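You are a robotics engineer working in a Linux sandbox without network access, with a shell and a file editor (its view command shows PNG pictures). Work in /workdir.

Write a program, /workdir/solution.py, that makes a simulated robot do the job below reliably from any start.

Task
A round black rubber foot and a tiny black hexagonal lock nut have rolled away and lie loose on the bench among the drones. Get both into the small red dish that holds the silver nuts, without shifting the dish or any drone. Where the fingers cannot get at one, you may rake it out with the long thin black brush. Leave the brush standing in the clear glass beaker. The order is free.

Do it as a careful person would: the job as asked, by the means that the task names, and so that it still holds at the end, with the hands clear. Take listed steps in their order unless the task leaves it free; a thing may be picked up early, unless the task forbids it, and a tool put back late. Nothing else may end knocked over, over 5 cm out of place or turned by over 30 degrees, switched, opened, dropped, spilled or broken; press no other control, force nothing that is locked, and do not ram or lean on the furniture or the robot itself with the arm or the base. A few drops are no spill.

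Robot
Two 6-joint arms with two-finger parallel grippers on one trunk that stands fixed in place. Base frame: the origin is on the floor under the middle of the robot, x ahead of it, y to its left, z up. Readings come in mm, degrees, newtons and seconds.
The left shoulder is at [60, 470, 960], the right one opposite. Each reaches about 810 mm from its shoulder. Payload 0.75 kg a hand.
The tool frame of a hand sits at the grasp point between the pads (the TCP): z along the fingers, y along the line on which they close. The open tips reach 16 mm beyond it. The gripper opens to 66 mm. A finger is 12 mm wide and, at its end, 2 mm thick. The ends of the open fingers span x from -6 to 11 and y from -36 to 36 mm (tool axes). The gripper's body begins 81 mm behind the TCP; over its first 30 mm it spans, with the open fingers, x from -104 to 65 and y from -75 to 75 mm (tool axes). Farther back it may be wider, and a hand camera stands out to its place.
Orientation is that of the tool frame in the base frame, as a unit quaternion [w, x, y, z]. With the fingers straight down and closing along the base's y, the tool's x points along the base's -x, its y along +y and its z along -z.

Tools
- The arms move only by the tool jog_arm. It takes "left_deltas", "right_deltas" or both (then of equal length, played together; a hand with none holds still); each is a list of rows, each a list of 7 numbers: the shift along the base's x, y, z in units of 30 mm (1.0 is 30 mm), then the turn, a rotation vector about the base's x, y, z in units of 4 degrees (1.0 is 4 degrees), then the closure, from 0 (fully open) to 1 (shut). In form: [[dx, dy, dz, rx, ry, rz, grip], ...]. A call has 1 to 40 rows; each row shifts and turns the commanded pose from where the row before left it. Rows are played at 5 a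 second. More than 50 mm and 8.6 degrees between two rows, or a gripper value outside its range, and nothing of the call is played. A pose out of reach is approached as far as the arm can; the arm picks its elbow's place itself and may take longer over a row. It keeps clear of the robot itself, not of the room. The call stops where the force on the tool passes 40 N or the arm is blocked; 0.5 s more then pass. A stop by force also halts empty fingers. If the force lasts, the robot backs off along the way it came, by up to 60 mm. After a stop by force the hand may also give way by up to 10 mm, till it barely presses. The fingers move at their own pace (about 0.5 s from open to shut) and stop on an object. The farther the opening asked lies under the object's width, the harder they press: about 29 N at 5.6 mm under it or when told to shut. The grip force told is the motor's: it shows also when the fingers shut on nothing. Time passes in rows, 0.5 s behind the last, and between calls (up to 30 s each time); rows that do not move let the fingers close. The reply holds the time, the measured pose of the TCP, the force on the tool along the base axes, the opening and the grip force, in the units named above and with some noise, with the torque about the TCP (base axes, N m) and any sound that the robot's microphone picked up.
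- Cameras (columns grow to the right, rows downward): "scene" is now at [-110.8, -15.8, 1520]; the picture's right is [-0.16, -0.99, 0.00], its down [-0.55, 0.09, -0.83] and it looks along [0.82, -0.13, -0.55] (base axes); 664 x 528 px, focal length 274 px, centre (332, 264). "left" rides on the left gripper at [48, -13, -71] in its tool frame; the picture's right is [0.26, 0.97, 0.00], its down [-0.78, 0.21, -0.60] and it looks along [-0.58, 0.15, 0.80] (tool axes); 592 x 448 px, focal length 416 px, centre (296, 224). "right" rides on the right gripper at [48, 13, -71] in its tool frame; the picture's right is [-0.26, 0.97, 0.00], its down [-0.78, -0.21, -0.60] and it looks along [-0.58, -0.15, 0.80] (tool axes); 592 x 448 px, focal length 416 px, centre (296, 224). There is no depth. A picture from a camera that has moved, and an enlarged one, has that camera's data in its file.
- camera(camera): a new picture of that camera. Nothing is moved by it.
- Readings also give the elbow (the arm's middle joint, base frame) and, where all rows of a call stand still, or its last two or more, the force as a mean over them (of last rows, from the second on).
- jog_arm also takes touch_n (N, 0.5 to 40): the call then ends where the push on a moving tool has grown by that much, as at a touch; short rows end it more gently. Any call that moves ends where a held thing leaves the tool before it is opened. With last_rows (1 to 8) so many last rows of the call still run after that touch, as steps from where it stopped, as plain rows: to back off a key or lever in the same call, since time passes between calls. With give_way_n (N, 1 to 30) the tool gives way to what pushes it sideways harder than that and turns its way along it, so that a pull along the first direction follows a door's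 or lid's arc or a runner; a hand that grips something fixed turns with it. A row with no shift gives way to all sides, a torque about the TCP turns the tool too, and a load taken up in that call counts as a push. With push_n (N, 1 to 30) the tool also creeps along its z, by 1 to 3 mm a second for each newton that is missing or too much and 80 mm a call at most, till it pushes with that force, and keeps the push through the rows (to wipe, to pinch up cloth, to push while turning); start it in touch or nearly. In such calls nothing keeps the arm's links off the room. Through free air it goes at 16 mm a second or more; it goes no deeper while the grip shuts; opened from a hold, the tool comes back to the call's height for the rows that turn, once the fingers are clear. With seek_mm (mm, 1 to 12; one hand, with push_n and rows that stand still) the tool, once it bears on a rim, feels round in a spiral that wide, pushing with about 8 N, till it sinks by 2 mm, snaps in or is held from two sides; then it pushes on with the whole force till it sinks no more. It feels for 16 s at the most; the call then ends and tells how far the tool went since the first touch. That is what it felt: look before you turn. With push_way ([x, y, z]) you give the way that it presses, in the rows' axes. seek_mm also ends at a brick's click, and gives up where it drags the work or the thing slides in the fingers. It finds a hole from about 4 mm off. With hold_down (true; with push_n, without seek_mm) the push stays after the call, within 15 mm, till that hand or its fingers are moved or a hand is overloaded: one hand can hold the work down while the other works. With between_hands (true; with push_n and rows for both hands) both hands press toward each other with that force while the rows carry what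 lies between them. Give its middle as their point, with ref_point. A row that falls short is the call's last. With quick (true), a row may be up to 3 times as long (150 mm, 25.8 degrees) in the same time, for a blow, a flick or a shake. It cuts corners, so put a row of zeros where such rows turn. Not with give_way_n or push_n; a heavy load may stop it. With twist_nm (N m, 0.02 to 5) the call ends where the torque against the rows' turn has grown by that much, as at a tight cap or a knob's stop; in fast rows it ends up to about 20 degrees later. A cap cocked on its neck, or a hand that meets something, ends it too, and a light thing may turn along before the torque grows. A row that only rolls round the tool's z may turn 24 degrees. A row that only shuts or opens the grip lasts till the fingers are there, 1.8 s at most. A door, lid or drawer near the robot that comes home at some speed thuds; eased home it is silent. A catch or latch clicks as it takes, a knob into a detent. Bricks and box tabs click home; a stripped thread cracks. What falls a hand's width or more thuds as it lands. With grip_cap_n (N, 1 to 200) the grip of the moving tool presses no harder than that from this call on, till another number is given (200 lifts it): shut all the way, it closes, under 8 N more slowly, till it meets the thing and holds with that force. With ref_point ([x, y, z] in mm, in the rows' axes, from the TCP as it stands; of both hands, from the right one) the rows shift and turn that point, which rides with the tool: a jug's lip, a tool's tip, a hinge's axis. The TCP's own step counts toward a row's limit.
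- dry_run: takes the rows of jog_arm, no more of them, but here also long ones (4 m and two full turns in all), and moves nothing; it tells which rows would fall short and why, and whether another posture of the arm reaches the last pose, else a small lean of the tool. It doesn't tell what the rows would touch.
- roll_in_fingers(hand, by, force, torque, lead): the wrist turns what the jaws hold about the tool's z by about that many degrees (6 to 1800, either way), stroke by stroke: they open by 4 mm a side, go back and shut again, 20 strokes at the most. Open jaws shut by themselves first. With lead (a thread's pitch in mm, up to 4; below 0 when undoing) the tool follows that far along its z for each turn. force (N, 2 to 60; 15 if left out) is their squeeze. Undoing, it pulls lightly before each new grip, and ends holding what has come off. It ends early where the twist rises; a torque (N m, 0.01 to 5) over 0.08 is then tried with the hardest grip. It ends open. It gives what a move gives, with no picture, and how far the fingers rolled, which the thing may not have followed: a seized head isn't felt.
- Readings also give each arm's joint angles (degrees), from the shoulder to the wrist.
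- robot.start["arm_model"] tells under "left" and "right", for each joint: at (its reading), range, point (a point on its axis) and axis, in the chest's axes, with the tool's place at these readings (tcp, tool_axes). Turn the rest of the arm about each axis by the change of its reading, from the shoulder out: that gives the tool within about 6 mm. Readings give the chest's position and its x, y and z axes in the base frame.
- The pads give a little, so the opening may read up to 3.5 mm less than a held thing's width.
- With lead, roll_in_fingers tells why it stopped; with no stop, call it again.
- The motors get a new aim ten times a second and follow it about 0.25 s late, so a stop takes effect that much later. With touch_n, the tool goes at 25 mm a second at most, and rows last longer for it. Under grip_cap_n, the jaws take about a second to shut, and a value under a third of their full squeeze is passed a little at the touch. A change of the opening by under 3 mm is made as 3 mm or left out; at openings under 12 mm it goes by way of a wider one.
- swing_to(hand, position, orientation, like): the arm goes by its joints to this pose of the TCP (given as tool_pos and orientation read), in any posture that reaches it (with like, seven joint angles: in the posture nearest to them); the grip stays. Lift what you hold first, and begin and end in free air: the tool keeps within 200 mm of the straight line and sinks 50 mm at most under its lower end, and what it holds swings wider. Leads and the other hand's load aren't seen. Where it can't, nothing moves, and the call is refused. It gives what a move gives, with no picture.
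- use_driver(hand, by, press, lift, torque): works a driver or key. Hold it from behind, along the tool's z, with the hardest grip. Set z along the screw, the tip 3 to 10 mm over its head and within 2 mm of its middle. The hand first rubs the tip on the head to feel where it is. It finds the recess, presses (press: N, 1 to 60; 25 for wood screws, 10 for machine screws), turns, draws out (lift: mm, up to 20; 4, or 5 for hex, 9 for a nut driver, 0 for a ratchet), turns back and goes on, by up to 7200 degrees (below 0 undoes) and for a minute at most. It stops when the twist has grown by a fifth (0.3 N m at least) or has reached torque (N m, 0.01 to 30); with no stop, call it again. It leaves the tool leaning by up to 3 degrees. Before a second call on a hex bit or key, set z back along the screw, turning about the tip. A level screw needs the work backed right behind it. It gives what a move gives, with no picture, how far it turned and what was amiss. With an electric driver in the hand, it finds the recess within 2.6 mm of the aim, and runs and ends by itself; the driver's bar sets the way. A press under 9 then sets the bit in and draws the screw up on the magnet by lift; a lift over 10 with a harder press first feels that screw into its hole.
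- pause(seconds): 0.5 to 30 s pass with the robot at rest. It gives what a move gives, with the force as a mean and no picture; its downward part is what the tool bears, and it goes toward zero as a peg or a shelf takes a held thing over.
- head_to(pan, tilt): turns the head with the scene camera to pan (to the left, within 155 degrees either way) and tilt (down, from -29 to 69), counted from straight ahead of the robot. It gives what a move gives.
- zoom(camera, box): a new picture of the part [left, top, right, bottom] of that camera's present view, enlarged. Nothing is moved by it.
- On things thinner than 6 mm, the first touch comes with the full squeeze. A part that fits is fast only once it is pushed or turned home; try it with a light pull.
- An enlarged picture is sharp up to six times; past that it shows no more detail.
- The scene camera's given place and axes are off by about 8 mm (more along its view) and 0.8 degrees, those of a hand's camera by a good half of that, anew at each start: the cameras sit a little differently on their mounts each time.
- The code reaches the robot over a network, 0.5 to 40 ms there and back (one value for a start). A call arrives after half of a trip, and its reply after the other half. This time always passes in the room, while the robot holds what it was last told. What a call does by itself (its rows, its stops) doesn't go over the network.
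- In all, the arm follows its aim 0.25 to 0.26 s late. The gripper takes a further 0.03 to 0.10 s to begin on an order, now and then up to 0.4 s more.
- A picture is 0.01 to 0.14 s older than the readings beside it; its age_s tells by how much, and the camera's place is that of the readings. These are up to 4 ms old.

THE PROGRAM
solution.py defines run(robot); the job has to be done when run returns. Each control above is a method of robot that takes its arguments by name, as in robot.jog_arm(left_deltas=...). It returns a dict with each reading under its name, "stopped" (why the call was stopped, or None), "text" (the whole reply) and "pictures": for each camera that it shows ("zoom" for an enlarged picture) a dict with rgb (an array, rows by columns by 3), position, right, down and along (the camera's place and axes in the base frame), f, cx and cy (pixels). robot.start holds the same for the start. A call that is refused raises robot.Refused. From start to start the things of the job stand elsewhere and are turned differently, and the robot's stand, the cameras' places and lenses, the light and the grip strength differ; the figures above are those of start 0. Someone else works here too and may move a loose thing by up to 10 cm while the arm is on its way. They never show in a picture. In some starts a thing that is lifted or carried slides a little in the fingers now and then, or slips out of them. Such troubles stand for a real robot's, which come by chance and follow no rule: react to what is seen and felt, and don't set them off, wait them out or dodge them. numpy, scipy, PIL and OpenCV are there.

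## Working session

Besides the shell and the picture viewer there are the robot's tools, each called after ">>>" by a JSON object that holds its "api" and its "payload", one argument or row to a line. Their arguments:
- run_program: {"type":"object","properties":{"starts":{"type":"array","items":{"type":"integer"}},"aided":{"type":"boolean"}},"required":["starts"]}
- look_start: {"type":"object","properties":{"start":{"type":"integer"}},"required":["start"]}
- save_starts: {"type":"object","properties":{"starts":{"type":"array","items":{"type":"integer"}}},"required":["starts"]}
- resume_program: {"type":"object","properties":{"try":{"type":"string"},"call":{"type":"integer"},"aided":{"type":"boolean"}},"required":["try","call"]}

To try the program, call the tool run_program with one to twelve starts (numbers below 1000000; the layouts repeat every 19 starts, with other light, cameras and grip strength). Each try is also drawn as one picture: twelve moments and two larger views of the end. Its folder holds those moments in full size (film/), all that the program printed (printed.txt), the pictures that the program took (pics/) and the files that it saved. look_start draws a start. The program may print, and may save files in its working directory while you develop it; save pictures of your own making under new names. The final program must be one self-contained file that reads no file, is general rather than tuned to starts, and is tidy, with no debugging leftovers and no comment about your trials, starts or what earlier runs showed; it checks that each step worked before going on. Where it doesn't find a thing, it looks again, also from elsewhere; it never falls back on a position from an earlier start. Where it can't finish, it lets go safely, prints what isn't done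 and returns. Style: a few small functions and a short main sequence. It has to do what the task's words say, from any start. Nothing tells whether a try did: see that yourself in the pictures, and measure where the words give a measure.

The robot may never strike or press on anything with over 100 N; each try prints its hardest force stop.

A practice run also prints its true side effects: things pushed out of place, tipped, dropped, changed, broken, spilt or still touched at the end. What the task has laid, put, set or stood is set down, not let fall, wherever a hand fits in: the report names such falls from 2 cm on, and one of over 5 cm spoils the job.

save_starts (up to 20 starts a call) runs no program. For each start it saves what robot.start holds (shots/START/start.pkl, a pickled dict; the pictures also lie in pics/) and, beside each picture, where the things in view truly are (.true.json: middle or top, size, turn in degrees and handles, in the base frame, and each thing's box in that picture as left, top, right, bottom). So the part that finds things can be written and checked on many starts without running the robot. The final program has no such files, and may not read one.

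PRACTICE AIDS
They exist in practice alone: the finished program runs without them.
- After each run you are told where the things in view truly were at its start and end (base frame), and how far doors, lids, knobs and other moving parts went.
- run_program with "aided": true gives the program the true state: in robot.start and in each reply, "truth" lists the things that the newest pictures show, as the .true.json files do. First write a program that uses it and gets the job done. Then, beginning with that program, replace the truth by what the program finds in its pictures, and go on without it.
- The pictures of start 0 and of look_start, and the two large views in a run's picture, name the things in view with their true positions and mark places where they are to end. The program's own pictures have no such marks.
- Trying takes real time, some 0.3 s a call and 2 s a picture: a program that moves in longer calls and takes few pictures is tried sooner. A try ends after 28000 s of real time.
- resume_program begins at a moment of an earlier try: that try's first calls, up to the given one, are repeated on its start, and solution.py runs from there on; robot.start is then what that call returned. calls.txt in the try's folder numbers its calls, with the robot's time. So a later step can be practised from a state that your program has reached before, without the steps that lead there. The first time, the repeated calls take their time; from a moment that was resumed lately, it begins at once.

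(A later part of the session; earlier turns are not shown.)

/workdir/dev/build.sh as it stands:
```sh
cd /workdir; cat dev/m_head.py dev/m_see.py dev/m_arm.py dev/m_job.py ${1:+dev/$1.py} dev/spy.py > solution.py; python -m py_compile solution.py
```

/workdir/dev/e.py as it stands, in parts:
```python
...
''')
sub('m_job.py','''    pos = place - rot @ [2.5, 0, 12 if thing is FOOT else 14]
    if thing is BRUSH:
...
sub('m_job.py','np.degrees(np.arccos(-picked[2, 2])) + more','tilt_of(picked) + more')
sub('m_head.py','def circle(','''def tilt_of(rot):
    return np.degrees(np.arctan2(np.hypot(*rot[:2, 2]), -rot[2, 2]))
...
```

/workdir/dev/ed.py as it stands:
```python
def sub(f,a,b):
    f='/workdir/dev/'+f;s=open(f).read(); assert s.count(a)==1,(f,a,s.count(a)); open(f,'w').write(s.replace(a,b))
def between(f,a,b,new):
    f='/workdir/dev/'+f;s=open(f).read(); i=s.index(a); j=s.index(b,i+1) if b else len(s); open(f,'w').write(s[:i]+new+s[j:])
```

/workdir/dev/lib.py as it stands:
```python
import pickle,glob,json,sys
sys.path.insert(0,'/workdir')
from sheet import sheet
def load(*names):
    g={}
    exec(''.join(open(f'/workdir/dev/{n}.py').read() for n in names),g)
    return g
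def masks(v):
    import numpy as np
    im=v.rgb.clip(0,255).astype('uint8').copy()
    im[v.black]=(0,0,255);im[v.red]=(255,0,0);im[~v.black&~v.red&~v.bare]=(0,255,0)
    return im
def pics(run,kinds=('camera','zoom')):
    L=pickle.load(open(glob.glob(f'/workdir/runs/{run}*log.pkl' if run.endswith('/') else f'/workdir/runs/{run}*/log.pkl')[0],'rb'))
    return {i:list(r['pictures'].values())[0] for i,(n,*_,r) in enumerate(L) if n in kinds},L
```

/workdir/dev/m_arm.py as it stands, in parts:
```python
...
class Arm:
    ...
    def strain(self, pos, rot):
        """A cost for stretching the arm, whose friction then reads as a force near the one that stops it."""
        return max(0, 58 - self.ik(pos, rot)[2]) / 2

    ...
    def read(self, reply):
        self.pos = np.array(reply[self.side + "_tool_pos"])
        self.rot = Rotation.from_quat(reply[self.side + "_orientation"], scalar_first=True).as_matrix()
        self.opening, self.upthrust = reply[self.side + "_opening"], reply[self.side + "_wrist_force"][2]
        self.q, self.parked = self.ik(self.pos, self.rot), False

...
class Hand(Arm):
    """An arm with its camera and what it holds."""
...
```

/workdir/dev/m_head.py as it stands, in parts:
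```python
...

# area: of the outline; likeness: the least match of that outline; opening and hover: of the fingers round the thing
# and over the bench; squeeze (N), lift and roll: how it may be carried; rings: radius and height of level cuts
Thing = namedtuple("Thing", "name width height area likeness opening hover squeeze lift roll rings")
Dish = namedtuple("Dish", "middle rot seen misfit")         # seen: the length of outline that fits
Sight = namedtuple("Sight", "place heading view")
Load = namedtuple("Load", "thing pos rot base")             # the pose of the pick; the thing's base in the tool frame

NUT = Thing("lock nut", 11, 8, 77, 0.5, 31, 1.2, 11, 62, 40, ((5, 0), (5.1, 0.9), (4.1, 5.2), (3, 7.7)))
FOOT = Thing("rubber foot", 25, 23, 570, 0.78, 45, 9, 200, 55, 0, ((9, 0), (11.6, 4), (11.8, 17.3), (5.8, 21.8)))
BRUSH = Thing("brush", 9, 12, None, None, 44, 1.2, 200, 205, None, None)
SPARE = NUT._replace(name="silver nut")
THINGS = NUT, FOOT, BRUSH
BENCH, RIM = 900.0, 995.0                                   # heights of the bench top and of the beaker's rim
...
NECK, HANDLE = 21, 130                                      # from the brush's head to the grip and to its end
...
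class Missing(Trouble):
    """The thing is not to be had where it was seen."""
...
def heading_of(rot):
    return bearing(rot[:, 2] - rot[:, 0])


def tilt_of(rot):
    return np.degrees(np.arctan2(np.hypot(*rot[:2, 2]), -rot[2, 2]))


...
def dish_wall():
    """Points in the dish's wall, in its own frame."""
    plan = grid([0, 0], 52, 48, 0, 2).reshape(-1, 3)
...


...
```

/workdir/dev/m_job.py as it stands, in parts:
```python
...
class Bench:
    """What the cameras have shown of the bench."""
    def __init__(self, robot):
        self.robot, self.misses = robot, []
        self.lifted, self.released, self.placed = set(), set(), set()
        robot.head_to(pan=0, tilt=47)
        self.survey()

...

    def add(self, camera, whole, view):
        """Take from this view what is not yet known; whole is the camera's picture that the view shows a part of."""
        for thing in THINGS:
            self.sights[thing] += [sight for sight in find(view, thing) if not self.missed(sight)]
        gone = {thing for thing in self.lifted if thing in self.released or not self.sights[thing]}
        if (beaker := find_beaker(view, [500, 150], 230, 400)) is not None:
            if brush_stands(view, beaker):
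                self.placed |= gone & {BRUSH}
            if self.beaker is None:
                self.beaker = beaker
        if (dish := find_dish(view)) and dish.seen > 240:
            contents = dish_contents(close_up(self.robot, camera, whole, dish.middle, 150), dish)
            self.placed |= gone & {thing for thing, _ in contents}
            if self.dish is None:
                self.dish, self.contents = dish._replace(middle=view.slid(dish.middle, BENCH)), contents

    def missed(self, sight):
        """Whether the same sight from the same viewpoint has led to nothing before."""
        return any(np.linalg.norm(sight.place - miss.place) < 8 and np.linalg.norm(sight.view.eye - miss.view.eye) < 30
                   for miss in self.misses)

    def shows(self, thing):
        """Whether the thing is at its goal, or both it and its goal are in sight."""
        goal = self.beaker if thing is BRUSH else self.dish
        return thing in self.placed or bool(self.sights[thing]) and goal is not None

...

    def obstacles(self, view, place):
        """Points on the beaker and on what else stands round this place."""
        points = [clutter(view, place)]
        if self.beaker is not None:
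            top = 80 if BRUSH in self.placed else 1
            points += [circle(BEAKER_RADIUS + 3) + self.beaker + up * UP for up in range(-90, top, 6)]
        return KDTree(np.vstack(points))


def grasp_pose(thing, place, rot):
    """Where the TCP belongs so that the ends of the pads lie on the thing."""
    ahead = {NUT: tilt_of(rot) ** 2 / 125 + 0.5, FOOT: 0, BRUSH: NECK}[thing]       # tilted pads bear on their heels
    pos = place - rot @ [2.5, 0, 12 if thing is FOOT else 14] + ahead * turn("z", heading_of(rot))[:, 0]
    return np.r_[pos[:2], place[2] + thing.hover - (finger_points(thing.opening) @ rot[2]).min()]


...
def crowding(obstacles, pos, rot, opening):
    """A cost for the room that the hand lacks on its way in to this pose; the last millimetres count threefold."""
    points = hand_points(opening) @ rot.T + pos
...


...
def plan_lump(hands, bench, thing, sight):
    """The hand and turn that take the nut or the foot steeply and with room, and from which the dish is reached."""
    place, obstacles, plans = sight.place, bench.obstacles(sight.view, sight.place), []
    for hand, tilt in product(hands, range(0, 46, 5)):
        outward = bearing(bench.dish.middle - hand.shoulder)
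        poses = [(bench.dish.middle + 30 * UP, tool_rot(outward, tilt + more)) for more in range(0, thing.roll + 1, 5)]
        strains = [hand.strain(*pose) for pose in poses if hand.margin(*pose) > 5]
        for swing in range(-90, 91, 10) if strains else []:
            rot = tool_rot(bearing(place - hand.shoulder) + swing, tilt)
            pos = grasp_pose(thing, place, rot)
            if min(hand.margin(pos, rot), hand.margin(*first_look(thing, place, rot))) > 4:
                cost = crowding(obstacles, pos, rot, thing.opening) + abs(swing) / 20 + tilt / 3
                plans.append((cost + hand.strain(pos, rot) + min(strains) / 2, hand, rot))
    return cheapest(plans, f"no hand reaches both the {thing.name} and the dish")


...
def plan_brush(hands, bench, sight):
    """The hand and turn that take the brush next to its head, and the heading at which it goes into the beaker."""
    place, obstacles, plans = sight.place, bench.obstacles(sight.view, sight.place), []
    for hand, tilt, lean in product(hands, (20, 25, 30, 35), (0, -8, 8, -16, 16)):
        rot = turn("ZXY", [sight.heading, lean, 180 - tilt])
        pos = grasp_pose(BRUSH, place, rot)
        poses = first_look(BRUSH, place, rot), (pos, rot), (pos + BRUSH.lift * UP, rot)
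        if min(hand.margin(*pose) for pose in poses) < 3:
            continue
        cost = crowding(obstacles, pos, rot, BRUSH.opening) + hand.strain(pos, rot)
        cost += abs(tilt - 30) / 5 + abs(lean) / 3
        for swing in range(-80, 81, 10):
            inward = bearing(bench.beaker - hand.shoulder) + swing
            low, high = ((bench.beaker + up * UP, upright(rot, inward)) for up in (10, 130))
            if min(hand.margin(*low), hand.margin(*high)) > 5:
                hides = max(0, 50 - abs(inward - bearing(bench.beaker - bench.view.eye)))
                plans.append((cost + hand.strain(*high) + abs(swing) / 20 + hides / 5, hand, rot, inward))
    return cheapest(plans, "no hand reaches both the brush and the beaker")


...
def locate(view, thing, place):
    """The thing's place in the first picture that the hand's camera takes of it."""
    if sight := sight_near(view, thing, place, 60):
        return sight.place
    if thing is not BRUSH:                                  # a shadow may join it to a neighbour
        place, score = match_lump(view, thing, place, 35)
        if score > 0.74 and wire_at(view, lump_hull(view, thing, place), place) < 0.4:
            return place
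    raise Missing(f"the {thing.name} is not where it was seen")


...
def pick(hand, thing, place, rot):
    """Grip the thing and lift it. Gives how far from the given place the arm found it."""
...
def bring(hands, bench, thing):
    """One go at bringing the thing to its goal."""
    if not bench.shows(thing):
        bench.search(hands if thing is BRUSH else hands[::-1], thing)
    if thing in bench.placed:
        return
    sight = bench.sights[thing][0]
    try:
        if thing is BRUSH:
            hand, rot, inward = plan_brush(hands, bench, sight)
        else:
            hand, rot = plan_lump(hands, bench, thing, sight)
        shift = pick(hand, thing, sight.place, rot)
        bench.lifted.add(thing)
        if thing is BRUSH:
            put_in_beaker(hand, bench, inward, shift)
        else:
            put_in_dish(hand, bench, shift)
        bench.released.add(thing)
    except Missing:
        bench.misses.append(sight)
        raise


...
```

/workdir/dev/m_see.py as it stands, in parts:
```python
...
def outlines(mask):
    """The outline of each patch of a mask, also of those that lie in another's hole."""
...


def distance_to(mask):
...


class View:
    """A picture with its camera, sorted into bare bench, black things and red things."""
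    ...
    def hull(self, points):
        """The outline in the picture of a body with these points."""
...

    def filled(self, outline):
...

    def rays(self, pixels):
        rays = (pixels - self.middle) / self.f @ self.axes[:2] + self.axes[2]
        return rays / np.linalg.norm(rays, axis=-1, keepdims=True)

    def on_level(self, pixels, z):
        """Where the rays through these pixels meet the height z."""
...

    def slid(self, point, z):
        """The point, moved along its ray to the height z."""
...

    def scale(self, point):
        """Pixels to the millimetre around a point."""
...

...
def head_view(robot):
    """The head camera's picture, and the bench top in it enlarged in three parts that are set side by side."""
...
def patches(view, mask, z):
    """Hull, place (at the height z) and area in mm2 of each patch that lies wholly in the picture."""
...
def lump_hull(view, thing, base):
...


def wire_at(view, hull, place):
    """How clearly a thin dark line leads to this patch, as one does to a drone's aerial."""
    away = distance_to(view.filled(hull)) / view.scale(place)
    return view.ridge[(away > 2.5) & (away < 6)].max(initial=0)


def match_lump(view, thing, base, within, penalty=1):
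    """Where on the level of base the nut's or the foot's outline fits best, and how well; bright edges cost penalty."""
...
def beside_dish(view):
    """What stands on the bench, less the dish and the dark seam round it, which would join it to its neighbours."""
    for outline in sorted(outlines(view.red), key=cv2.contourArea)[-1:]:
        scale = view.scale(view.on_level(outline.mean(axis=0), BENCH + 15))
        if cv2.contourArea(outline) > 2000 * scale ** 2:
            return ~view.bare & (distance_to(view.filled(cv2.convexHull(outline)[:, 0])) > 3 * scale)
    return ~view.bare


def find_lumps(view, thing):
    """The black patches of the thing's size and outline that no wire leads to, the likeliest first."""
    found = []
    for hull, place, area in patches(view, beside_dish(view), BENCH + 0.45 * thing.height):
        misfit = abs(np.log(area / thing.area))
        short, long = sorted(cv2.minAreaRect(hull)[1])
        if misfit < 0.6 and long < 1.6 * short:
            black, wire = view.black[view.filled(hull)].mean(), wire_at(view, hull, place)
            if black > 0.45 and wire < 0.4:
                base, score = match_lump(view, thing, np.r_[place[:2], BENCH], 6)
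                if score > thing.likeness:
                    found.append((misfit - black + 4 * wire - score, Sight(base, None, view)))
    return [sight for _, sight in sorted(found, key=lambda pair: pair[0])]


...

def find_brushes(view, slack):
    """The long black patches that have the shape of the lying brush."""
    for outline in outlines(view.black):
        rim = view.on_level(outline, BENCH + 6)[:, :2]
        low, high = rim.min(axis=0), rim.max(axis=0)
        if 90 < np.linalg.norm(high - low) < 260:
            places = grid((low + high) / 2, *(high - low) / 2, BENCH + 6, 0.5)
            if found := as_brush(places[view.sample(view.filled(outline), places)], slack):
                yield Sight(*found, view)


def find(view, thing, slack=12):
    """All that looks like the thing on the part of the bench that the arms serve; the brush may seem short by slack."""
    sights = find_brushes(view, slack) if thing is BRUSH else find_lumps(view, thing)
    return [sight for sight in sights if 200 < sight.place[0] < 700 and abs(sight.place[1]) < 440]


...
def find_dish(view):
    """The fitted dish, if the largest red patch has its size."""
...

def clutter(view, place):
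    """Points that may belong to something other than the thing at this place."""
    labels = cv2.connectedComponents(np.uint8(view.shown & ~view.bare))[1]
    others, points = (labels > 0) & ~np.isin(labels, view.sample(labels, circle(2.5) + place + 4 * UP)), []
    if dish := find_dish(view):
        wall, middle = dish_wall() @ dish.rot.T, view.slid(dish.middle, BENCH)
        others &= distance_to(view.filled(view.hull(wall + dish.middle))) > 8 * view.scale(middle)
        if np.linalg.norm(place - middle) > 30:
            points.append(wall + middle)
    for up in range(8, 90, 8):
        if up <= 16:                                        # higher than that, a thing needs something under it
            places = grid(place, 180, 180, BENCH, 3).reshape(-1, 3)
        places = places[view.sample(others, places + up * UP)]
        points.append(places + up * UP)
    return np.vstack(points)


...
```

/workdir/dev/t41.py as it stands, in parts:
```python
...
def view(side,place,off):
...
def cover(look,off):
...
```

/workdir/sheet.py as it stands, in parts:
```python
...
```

View /tmp/a.png

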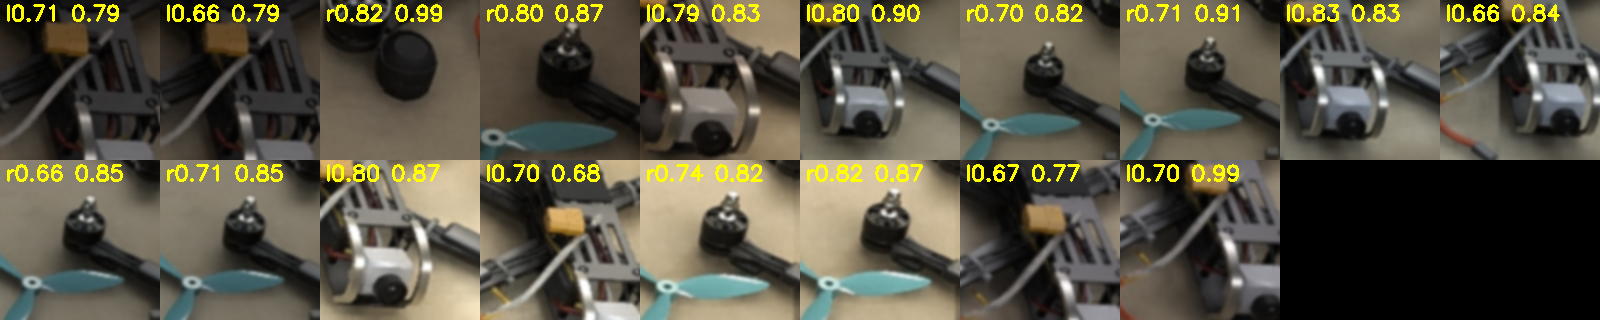

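```bash
cd /workdir/dev; mkdir -p bak36; cp m_*.py bak36/; python - <<'E'
from ed import *
sub('m_head.py','Sight = namedtuple("Sight", "place heading view")','Sight = namedtuple("Sight", "place heading view outline")')
sub('m_head.py','570, 0.78, 45, 9, 200','570, 0.78, 45, 7, 200')
sub('m_see.py','''def find_lumps(view, thing):''','''def find_lumps(view, thing, among):''')
sub('m_see.py','patches(view, beside_dish(view), BENCH','patches(view, beside_dish(view) & among, BENCH')
sub('m_see.py','Sight(base, None, view)))','Sight(base, None, view, hull)))')
sub('m_see.py','''def find_brushes(view, slack):''','''def find_brushes(view, slack, among):''')
sub('m_see.py','for outline in outlines(view.black):','for outline in outlines(view.black & among):')
sub('m_see.py','yield Sight(*found, view)','yield Sight(*found, view, outline)')
between('m_see.py','def find(view, thing, slack=12):','    return [sight for sight in sights if 200','''def find(view, thing, slack=12, among=True):
    """All that looks like the thing among these pixels and within reach; the brush may seem short by slack."""
    sights = find_brushes(view, slack, among) if thing is BRUSH else find_lumps(view, thing, among)
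''')
sub('m_see.py','''    def rays(self, pixels):''','''    def clear_of(self, outline, gap):
        """The pixels that lie farther than gap millimetres outside the outline of a thing on the bench."""
        return distance_to(self.filled(outline)) > gap * self.scale(self.on_level(outline.mean(axis=0), BENCH))

    def rays(self, pixels):''')
E
grep -n "distance_to(" m_*.py; sed -n '/^def find(/,/^def fit_dish/p' m_see.py
```

```text
m_see.py:16:def distance_to(mask):
m_see.py:61:        return distance_to(self.filled(outline)) > gap * self.scale(self.on_level(outline.mean(axis=0), BENCH))
m_see.py:131:    away = distance_to(view.filled(hull)) / view.scale(place)
m_see.py:156:            return ~view.bare & (distance_to(view.filled(cv2.convexHull(outline)[:, 0])) > 3 * scale)
m_see.py:257:            rest = rest & (distance_to(view.filled(view.hull(points[cover.argmax()]))) > scale * thing.width / 10)
m_see.py:267:        others &= distance_to(view.filled(view.hull(wall + dish.middle))) > 8 * view.scale(middle)
m_see.py:293:    room = distance_to(cv2.morphologyEx(np.uint8(view.black), cv2.MORPH_OPEN, disc(2 * scale)) > 0) / scale
def find(view, thing, slack=12, among=True):
    """All that looks like the thing among these pixels and within reach; the brush may seem short by slack."""
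    sights = find_brushes(view, slack, among) if thing is BRUSH else find_lumps(view, thing, among)
    return [sight for sight in sights if 200 < sight.place[0] < 700 and abs(sight.place[1]) < 440]


def fit_dish(view, middle, yaw):
```

```bash
cd /workdir/dev; python - <<'E'
from ed import *
between('m_see.py','    def clear_of(self, outline, gap):','    def rays(self, pixels):','''    def away_from(self, outline):
        """For each pixel, the millimetres by which it lies outside the outline of a thing on the bench."""
        return distance_to(self.filled(outline)) / self.scale(self.on_level(outline.mean(axis=0), BENCH + 10))

''')
sub('m_see.py','''def wire_at(view, hull, place):''','''def wire_at(view, hull):''')
sub('m_see.py','''    away = distance_to(view.filled(hull)) / view.scale(place)
''','''    away = view.away_from(hull)
''')
sub('m_see.py','wire_at(view, hull, place)','wire_at(view, hull)')
sub('m_see.py','''        scale = view.scale(view.on_level(outline.mean(axis=0), BENCH + 15))
        if cv2.contourArea(outline) > 2000 * scale ** 2:
            return ~view.bare & (distance_to(view.filled(cv2.convexHull(outline)[:, 0])) > 3 * scale)
''','''        if cv2.contourArea(outline) > 2000 * view.scale(view.on_level(outline.mean(axis=0), BENCH + 15)) ** 2:
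            return ~view.bare & (view.away_from(cv2.convexHull(outline)[:, 0]) > 3)
''')
sub('m_see.py','''            rest = rest & (distance_to(view.filled(view.hull(points[cover.argmax()]))) > scale * thing.width / 10)
''','''            rest = rest & (view.away_from(view.hull(points[cover.argmax()])) > thing.width / 10)
''')
between('m_see.py','def clutter(view, place):','    for up in range(8, 90, 8):','''def clutter(view, place, outline):
    """Points that may belong to something other than the dish or, given its outline, the thing at this place."""
    others, points = view.shown & ~view.bare, []
    if outline is not None:
        others &= view.away_from(outline) > 3
    if dish := find_dish(view):
        wall = dish_wall() @ dish.rot.T
        others &= view.away_from(view.hull(wall + dish.middle)) > 8
        points += [] if outline is None else [wall + view.slid(dish.middle, BENCH)]
''')
sub('m_job.py','''    def obstacles(self, view, place):
        """Points on the beaker and on what else stands round this place."""
        points = [clutter(view, place)]''','''    def obstacles(self, view, place, outline=None):
        """Points on the beaker and on what else stands round this place."""
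        points = [clutter(view, place, outline)]''')
sub('m_job.py','''    place, obstacles, plans = sight.place, bench.obstacles(sight.view, sight.place), []
    for hand, tilt in''','''    place, obstacles, plans = sight.place, bench.obstacles(sight.view, sight.place, sight.outline), []
    for hand, tilt in''')
sub('m_job.py','''    place, obstacles, plans = sight.place, bench.obstacles(sight.view, sight.place), []
    for hand, tilt, lean''','''    place, obstacles, plans = sight.place, bench.obstacles(sight.view, sight.place, sight.outline), []
    for hand, tilt, lean''')
between('m_job.py','        self.robot, self.misses = robot, []','    def add(self, camera','''        self.robot, self.misses, self.tried, self.free = robot, [], [], True
        self.lifted, self.released, self.placed = set(), set(), set()
        robot.head_to(pan=0, tilt=47)
        self.survey()
        others = ~self.view.bare
        for sight in sum(self.sights.values(), []):
            others &= self.view.away_from(sight.outline) > 3
        self.free = distance_to(others) > 1.5               # the pixels that the other things leave free

    def survey(self):
        """Look anew with the head camera; both hands are parked. A thing may have come to lie against another."""
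        self.whole, self.view = head_view(self.robot)
        self.beaker, self.dish, self.contents, self.sights = None, None, [], {thing: [] for thing in THINGS}
        self.add("scene", self.whole, self.view)
        for thing in THINGS:
            if not self.shows(thing):
                self.sights[thing] += filter(self.untried, find(self.view, thing, among=self.free))

''')
sub('m_job.py','''[sight for sight in find(view, thing) if not self.missed(sight)]''','''filter(self.untried, find(view, thing))''')
between('m_job.py','    def missed(self, sight):','    def shows(self, thing):','''    def untried(self, sight):
        """False where the same sight from the same viewpoint has led to nothing before."""
        return all(np.linalg.norm(sight.place - miss.place) > 8 or np.linalg.norm(sight.view.eye - miss.view.eye) > 30
                   for miss in self.misses)

    def repeats(self, place, rot):
        """A cost for coming to a place at much the same turn of the hand as in earlier goes."""
        return sum(5 for there, was in self.tried
                   if np.linalg.norm(place - there) < 15 and np.linalg.norm(rot - was) < 0.4)

''')
sub('m_job.py','''                plans.append((cost + hand.strain(pos, rot) + min(strains) / 2, hand, rot))''',
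'''                plans.append((cost + hand.strain(pos, rot) + min(strains) / 2 + bench.repeats(place, rot), hand, rot))''')
sub('m_job.py','''        cost += abs(tilt - 30) / 5 + abs(lean) / 3
''','''        cost += abs(tilt - 30) / 5 + abs(lean) / 3 + bench.repeats(place, rot)
''')
sub('m_job.py','''        shift = pick(hand, thing, sight.place, rot)
''','''        bench.tried.append((sight.place, rot))
        shift = pick(hand, thing, sight.place, rot)
''')
sub('m_job.py','''    ahead = {NUT: tilt_of(rot) ** 2 / 125 + 0.5, FOOT: 0, BRUSH: NECK}[thing]       # tilted pads bear on their heels
''','''    tilt = tilt_of(rot)
    ahead = {NUT: tilt ** 2 / 125 + 0.5, FOOT: tilt / 5, BRUSH: NECK}[thing]        # tilted pads bear on their heels
''')
E
cat > t53.py <<'E'
# first-look statistics: black share and wire of the true thing
import sys,re;sys.path.insert(0,'/workdir/dev')
from lib import *
G=load('m_head','m_see','m_arm','m_job');globals().update(G)
np.set_printoptions(suppress=True,precision=1,linewidth=200)
res={NUT:[],FOOT:[]}
for d in sorted(glob.glob('/workdir/runs/03[3-6]*')):
    txt=open(d+'/dev.txt').read();L=pickle.load(open(d+'/log.pkl','rb'))
    for i,name,c,e in re.findall(r"\[(\d+) \d+\] locate (lock nut|rubber foot) \[.*?\] \('true', \[(.*?)\], \d+, \(\[(.*?)\]",txt):
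        t=NUT if name[0]=='l' else FOOT;p=np.array(eval(c))+np.array(eval(e));v=View(list(L[int(i)][2]['pictures'].values())[0])
        b,s=match_lump(v,t,p,14);h=lump_hull(v,t,b)
        res[t].append((s,v.black[v.filled(h)].mean(),wire_at(v,h)))
for t,r in res.items():
    print(t.name,len(r));print((np.percentile(np.array(r),[0,3,10,50,90,97,100],axis=0).T*100).round())
E
python t53.py
```

```text
lock nut 57
[[69. 69. 72. 78. 84. 85. 87.]
 [60. 61. 66. 78. 94. 97. 99.]
 [ 1.  1.  1.  2.  3.  4.  4.]]
rubber foot 51
[[ 88.  89.  92.  96.  98.  98.  98.]
 [ 89.  90.  92.  98. 100. 100. 100.]
 [  1.   1.   2.   3.   8.  16.  20.]]
```

```bash
cd /workdir/dev; cat > t54.py <<'E'
import sys,re;sys.path.insert(0,'/workdir/dev')
from lib import *
G=load('m_head','m_see','m_arm','m_job');globals().update(G)
np.set_printoptions(suppress=True,precision=1,linewidth=200)
P,L=pics('036_start70/')
for i,foot,motor in((113,[366,-203],[396,-183]),(116,[366,-203],[396,-183]),(118,[368,-199],[396,-180]),(120,None,[396,-179]),(72,[352,-212],[391,-190]),(13,None,[388,-183])):
    v=View(P[i])
    for n,p in('foot',foot),('motor',motor):
        if p:
            b,s=match_lump(v,FOOT,np.r_[p,900.],12);h=lump_hull(v,FOOT,b);print(i,n,b,'%.2f black %.2f wire %.2f'%(s,v.black[v.filled(h)].mean(),wire_at(v,h)))
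class Replay:
    def __init__(s,L): s.L,s.i=L,0;s.start=L[0][2]
    def nxt(s,**k):
        while s.L[s.i][0] not in('camera','zoom'): s.i+=1
        r=s.L[s.i][2];s.i+=1;return r
    camera=zoom=nxt
    def head_to(s,**k): pass
r=Replay(L);b=Bench(r);hands=[Hand(r,s) for s in('left','right')]
print({t.name:[s.place for s in v] for t,v in b.sights.items()})
b.placed={NUT};b.lifted={NUT}
r.i=101;b.survey();print({t.name:[s.place for s in v] for t,v in b.sights.items()})
s=b.sights[FOOT][0]
for k in range(3):
    h,rot=plan_lump(hands,b,FOOT,s);print(h.side,tilt_of(rot),heading_of(rot),crowding(b.obstacles(s.view,s.place,s.outline),grasp_pose(FOOT,s.place,rot),rot,45));b.tried.append((s.place,rot))
E
python t54.py
```

```text
113 foot [ 366.5 -203.   900. ] 0.87 black 0.98 wire 0.09
113 motor [ 394. -183.  900.] 0.66 black 0.75 wire 0.19
116 foot [ 366.  -203.5  900. ] 0.78 black 0.96 wire 0.14
116 motor [ 395.5 -182.5  900. ] 0.77 black 0.72 wire 0.12
118 foot [ 368. -199.  900.] 0.89 black 0.96 wire 0.13
118 motor [ 395.5 -178.   900. ] 0.80 black 0.80 wire 0.13
120 motor [ 396.5 -178.5  900. ] 0.68 black 0.55 wire 0.32
72 foot [ 358.5 -215.5  900. ] 0.90 black 0.98 wire 0.20
72 motor [ 395.  -192.5  900. ] 0.70 black 0.75 wire 0.71
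13 motor [ 390.  -189.5  900. ] 0.67 black 0.74 wire 0.41
{'lock nut': [array([ 350.3, -215.1,  900. ])], 'rubber foot': [array([ 316.8, -107.8,  900. ])], 'brush': [array([327.3, 192.9, 900. ])]}
{'lock nut': [], 'rubber foot': [array([ 356.9, -196.1,  900. ])], 'brush': [array([327.3, 192.9, 900. ])]}
right 25.000000000000004 32.68331782245817 17.545404021070908
right 25.000000000000004 32.68331782245817 17.545404021070908
right 25.000000000000004 52.683317822458164 27.204386873895352
```

```bash
cd /workdir/dev; cat > t55.py <<'E'
import sys,re;sys.path.insert(0,'/workdir/dev')
from lib import *
G=load('m_head','m_see','m_arm','m_job');globals().update(G)
np.set_printoptions(suppress=True,precision=1,linewidth=200)
class Replay:
    def __init__(s,L): s.L,s.i=L,0;s.start=L[0][2]
    def nxt(s,**k):
        while s.L[s.i][0] not in('camera','zoom'): s.i+=1
        r=s.L[s.i][2];s.i+=1;return r
    camera=zoom=nxt
res={NUT:[],FOOT:[]}
for d in sorted(glob.glob('/workdir/runs/03[1-6]*')):
    L=pickle.load(open(d+'/log.pkl','rb'));w,v=head_view(Replay(L))
    for t in res:
        ss=find(v,t)
        if len(ss)!=1: print(d[-11:],t.name,[(s.place[:2],round(v.black[v.filled(s.outline)].mean(),2)) for s in ss])
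        if ss: res[t].append(v.black[v.filled(ss[0].outline)].mean())
for t,r in res.items():
    print(t.name,len(r));print((np.percentile(np.array(r),[0,3,10,50,90,97,100],axis=0).T*100).round())
E
python t55.py
```

```text
036_start80 lock nut [(array([ 374.6, -321.5]), np.float64(0.93)), (array([699.8, 271.6]), np.float64(0.96))]
lock nut 64
[83. 84. 85. 90. 96. 96. 98.]
rubber foot 64
[97. 97. 97. 98. 98. 98. 99.]
```

```bash
cd /workdir/dev; python - <<'E'
from ed import *
between('m_head.py','# area: of the outline;','Dish = namedtuple','''# area: of the outline; likeness and black: the least match of that outline and the least black share within it;
# opening and hover: of the fingers round the thing and over the bench; squeeze (N), lift and roll: how it may be
# carried; rings: radius and height of level cuts
Thing = namedtuple("Thing", "name width height area likeness black opening hover squeeze lift roll rings")
''')
sub('m_head.py','77, 0.5, 31,','77, 0.5, 0.45, 31,')
sub('m_head.py','570, 0.78, 45,','570, 0.78, 0.84, 45,')
sub('m_head.py','9, 12, None, None, 44','9, 12, None, None, None, 44')
sub('m_see.py','if black > 0.45 and wire < 0.4:','if black > thing.black and wire < 0.4:')
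between('m_job.py','    if thing is not BRUSH:                                  # a shadow may join it to a neighbour','    raise Missing(f"the {thing.name} is not where it was seen")','''    for within in () if thing is BRUSH else (18, 35):       # its edges also show where it touches a neighbour
        base, score = match_lump(view, thing, place, within)
        hull = lump_hull(view, thing, base)
        if score > 0.72 and view.black[view.filled(hull)].mean() > thing.black and wire_at(view, hull) < 0.4:
            return base
''')
E
cd ..; sh dev/build.sh; awk 'length>120' dev/m_[hsaj]*.py; cat runs/036_start70/calls.txt | sed -n 95,108p
```

```text
95 122.2 s jog_arm
96 123.4 s jog_arm
97 125.3 s jog_arm
98 127.3 s jog_arm
99 130.2 s jog_arm
100 130.9 s swing_to
101 130.9 s camera
102 131.0 s zoom
103 131.0 s zoom
104 131.0 s zoom
105 131.3 s zoom
106 134.9 s jog_arm
107 134.9 s camera
108 135.9 s zoom
```

```bash
cd /workdir/dev; cat > res.py <<'E'

class _Replay:
    def __init__(s,L): s.L,s.i=L,0;s.start=L[0][2]
    def nxt(s,**k):
        while s.L[s.i][0] not in('camera','zoom'): s.i+=1
        r=s.L[s.i][2];s.i+=1;return r
    camera=zoom=nxt
    def head_to(s,**k): pass
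_init=Bench.__init__
def _new(b,robot):
    import pickle
    _init(b,_Replay(pickle.load(open('/workdir/runs/036_start70/log.pkl','rb'))))
    b.robot=robot;b.placed={NUT};b.lifted={NUT};b.released={NUT};b.survey()
Bench.__init__=_new
E
sh build.sh res
```

```text
(no output)
```

>>> {"api": "resume_program", "payload": {
  "try": "036_start70",
  "call": 100,
  "aided": true
}}

```text
start 70: the program ran to its end; ended at 131 s after 0 calls; force stops 0; side effects: none; picture: runs/037_start70/film.png
truly, at the start (base frame, mm): rubber foot middle [326.0, -104.0, 911.0], turned 49.0 degrees; nut dish middle [460.0, 38.0, 911.0], turned -8.0 degrees; flux brush middle [347.0, 152.0, 906.0], turned -90.0 degrees; lab beaker middle [512.0, 404.0, 947.0], turned -37.0 degrees; cargo drone tracking ball middle [362.0, -509.0, 1109.0], turned 178.0 degrees; cargo drone tracking ball middle [361.0, -493.0, 1076.0], turned 178.0 degrees; screw-on propeller middle [323.0, -425.0, 1000.0], turned -90.0 degrees; cargo drone motor middle [329.0, -436.0, 987.0], turned to -0.0 degrees (shut 0.0, open 360.0); propeller nut middle [362.0, -418.0, 938.0], turned -90.0 degrees; cargo drone middle [439.0, -578.0, 1000.0], turned 178.0 degrees; long-range drone motor middle [362.0, -418.0, 920.0], turned to 0.0 degrees (shut 0.0, open 360.0); screw-on propeller middle [535.0, -432.0, 1000.0], turned -90.0 degrees; screw-on propeller middle [310.0, -720.0, 1000.0], turned -90.0 degrees; cargo drone motor middle [541.0, -443.0, 987.0], turned to -0.0 degrees (shut 0.0, open 360.0); cargo drone tracking ball middle [567.0, -536.0, 1000.0], turned 178.0 degrees; propeller nut middle [552.0, -436.0, 938.0], turned -90.0 degrees
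truly, at the end (base frame, mm): rubber foot middle [366.0, -193.0, 911.0], turned 80.0 degrees; nut dish middle [460.0, 38.0, 911.0], turned -8.0 degrees; flux brush middle [347.0, 152.0, 906.0], turned -90.0 degrees; lab beaker middle [512.0, 404.0, 947.0], turned -37.0 degrees; cargo drone tracking ball middle [362.0, -509.0, 1109.0], turned 178.0 degrees; cargo drone tracking ball middle [361.0, -493.0, 1076.0], turned 178.0 degrees; screw-on propeller middle [323.0, -425.0, 1000.0], turned -90.0 degrees; cargo drone motor middle [329.0, -436.0, 987.0], turned to -0.0 degrees (shut 0.0, open 360.0); propeller nut middle [362.0, -418.0, 938.0], turned -90.0 degrees; long-range drone motor middle [362.0, -418.0, 920.0], turned to 0.0 degrees (shut 0.0, open 360.0); cargo drone middle [439.0, -578.0, 1000.0], turned 178.0 degrees; screw-on propeller middle [535.0, -432.0, 1000.0], turned -90.0 degrees; screw-on propeller middle [310.0, -720.0, 1000.0], turned -90.0 degrees; cargo drone motor middle [541.0, -443.0, 987.0], turned to -0.0 degrees (shut 0.0, open 360.0); cargo drone tracking ball middle [567.0, -536.0, 1000.0], turned 178.0 degrees; long-range drone middle [485.0, -305.0, 945.0], turned -94.0 degrees
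truly, parts that move: cargo drone motor turns from 0 (shut) to 360 (open) degrees: -0 at the start, -0 to -0 on the way, -0 at the end; long-range drone motor turns from 0 (shut) to 360 (open) degrees: 0 at the start, 0 to 0 on the way, 0 at the end; cargo drone motor turns from 0 (shut) to 360 (open) degrees: -0 at the start, -0 to -0 on the way, -0 at the end; long-range drone motor turns from 0 (shut) to 360 (open) degrees: 0 at the start, -0.2 to 0 on the way, -0.2 at the end; cargo drone motor turns from 0 (shut) to 360 (open) degrees: -0 at the start, -0 to -0 on the way, -0 at the end; long-range drone motor turns from 0 (shut) to 360 (open) degrees: 0 at the start, 0 to 0 on the way, 0 at the end; long-range drone motor turns from 0 (shut) to 360 (open) degrees: 0 at the start, 0 to 0 on the way, 0 at the end; box clasp turns from 0 (shut) to 120 (open) degrees: 0 at the start, 0 to 0 on the way, 0 at the end
```

```bash
cd /workdir; cat runs/037_start70/dev.txt runs/037_start70/printed.txt
```

```text
Traceback (most recent call last):
  File "solution.py", line 1113, in run
    try: _run(spy)
         ~~~~^^^^^
  File "solution.py", line 987, in run
    hands = [Hand(robot, side) for side in ("left", "right")]
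             ~~~~^^^^^^^^^^^^^
  File "solution.py", line 569, in __init__
    told = (robot.start["pictures"][side]["position"] - self.pos) @ self.rot
            ~~~~~~~~~~~~~~~~~~~~~~~^^^^^^
KeyError: 'left'
```

```bash
cd /workdir/dev; cat >> res.py <<'E'
_hinit=Hand.__init__
def _hnew(h,robot,side):
    robot.start.setdefault('pictures',{})[side]=robot.camera(camera=side)['pictures'][side]
    _hinit(h,robot,side)
Hand.__init__=_hnew
E
sh build.sh res
```

```text
(no output)
```

>>> {"api": "resume_program", "payload": {
  "try": "036_start70",
  "call": 100,
  "aided": true
}}

```text
start 70: the program ran to its end; ended at 454 s after 265 calls; force stops 0; side effects: none; picture: runs/038_start70/film.png
truly, at the start (base frame, mm): rubber foot middle [326.0, -104.0, 911.0], turned 49.0 degrees; nut dish middle [460.0, 38.0, 911.0], turned -8.0 degrees; flux brush middle [347.0, 152.0, 906.0], turned -90.0 degrees; lab beaker middle [512.0, 404.0, 947.0], turned -37.0 degrees; cargo drone tracking ball middle [362.0, -509.0, 1109.0], turned 178.0 degrees; cargo drone tracking ball middle [361.0, -493.0, 1076.0], turned 178.0 degrees; screw-on propeller middle [323.0, -425.0, 1000.0], turned -90.0 degrees; cargo drone motor middle [329.0, -436.0, 987.0], turned to -0.0 degrees (shut 0.0, open 360.0); propeller nut middle [362.0, -418.0, 938.0], turned -90.0 degrees; cargo drone middle [439.0, -578.0, 1000.0], turned 178.0 degrees; long-range drone motor middle [362.0, -418.0, 920.0], turned to 0.0 degrees (shut 0.0, open 360.0); screw-on propeller middle [535.0, -432.0, 1000.0], turned -90.0 degrees; screw-on propeller middle [310.0, -720.0, 1000.0], turned -90.0 degrees; cargo drone motor middle [541.0, -443.0, 987.0], turned to -0.0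 degrees (shut 0.0, open 360.0); cargo drone tracking ball middle [567.0, -536.0, 1000.0], turned 178.0 degrees; propeller nut middle [552.0, -436.0, 938.0], turned -90.0 degrees
truly, at the end (base frame, mm): rubber foot middle [366.0, -193.0, 911.0], turned 80.0 degrees; nut dish middle [460.0, 38.0, 911.0], turned -8.0 degrees; lock nut middle [476.0, 46.0, 906.0], turned 54.0 degrees; flux brush middle [523.0, 382.0, 971.0], turned 120.0 degrees; lab beaker middle [512.0, 404.0, 947.0], turned -37.0 degrees; cargo drone tracking ball middle [362.0, -509.0, 1109.0], turned 178.0 degrees; cargo drone tracking ball middle [361.0, -493.0, 1076.0], turned 178.0 degrees; screw-on propeller middle [323.0, -425.0, 1000.0], turned -90.0 degrees; cargo drone motor middle [329.0, -436.0, 987.0], turned to -0.0 degrees (shut 0.0, open 360.0); propeller nut middle [362.0, -418.0, 938.0], turned -90.0 degrees; long-range drone motor middle [362.0, -418.0, 920.0], turned to 0.0 degrees (shut 0.0, open 360.0); cargo drone middle [439.0, -578.0, 1000.0], turned 178.0 degrees; screw-on propeller middle [535.0, -432.0, 1000.0], turned -90.0 degrees; screw-on propeller middle [310.0, -720.0, 1000.0], turned -90.0 degrees; cargo drone motor middle [541.0, -443.0, 987.0], turned to -0.0 degrees (shut 0.0, open 360.0); cargo drone tracking ball middle [567.0, -536.0, 1000.0], turned 178.0 degrees
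truly, parts that move: cargo drone motor turns from 0 (shut) to 360 (open) degrees: -0 at the start, -0 to -0 on the way, -0 at the end; long-range drone motor turns from 0 (shut) to 360 (open) degrees: 0 at the start, -0.2 to 0 on the way, 0 at the end; cargo drone motor turns from 0 (shut) to 360 (open) degrees: -0 at the start, -0 to -0 on the way, -0 at the end; long-range drone motor turns from 0 (shut) to 360 (open) degrees: -0.2 at the start, -0.2 to -0.2 on the way, -0.2 at the end; long-range drone motor turns from 0 (shut) to 360 (open) degrees: 0 at the start, 0 to 0 on the way, 0 at the end; cargo drone motor turns from 0 (shut) to 360 (open) degrees: -0 at the start, -0 to -0 on the way, -0 at the end; long-range drone motor turns from 0 (shut) to 360 (open) degrees: 0 at the start, 0 to 0 on the way, 0 at the end; long-range drone motor turns from 0 (shut) to 360 (open) degrees: 0 at the start, 0 to 0 on the way, 0 at the end
```

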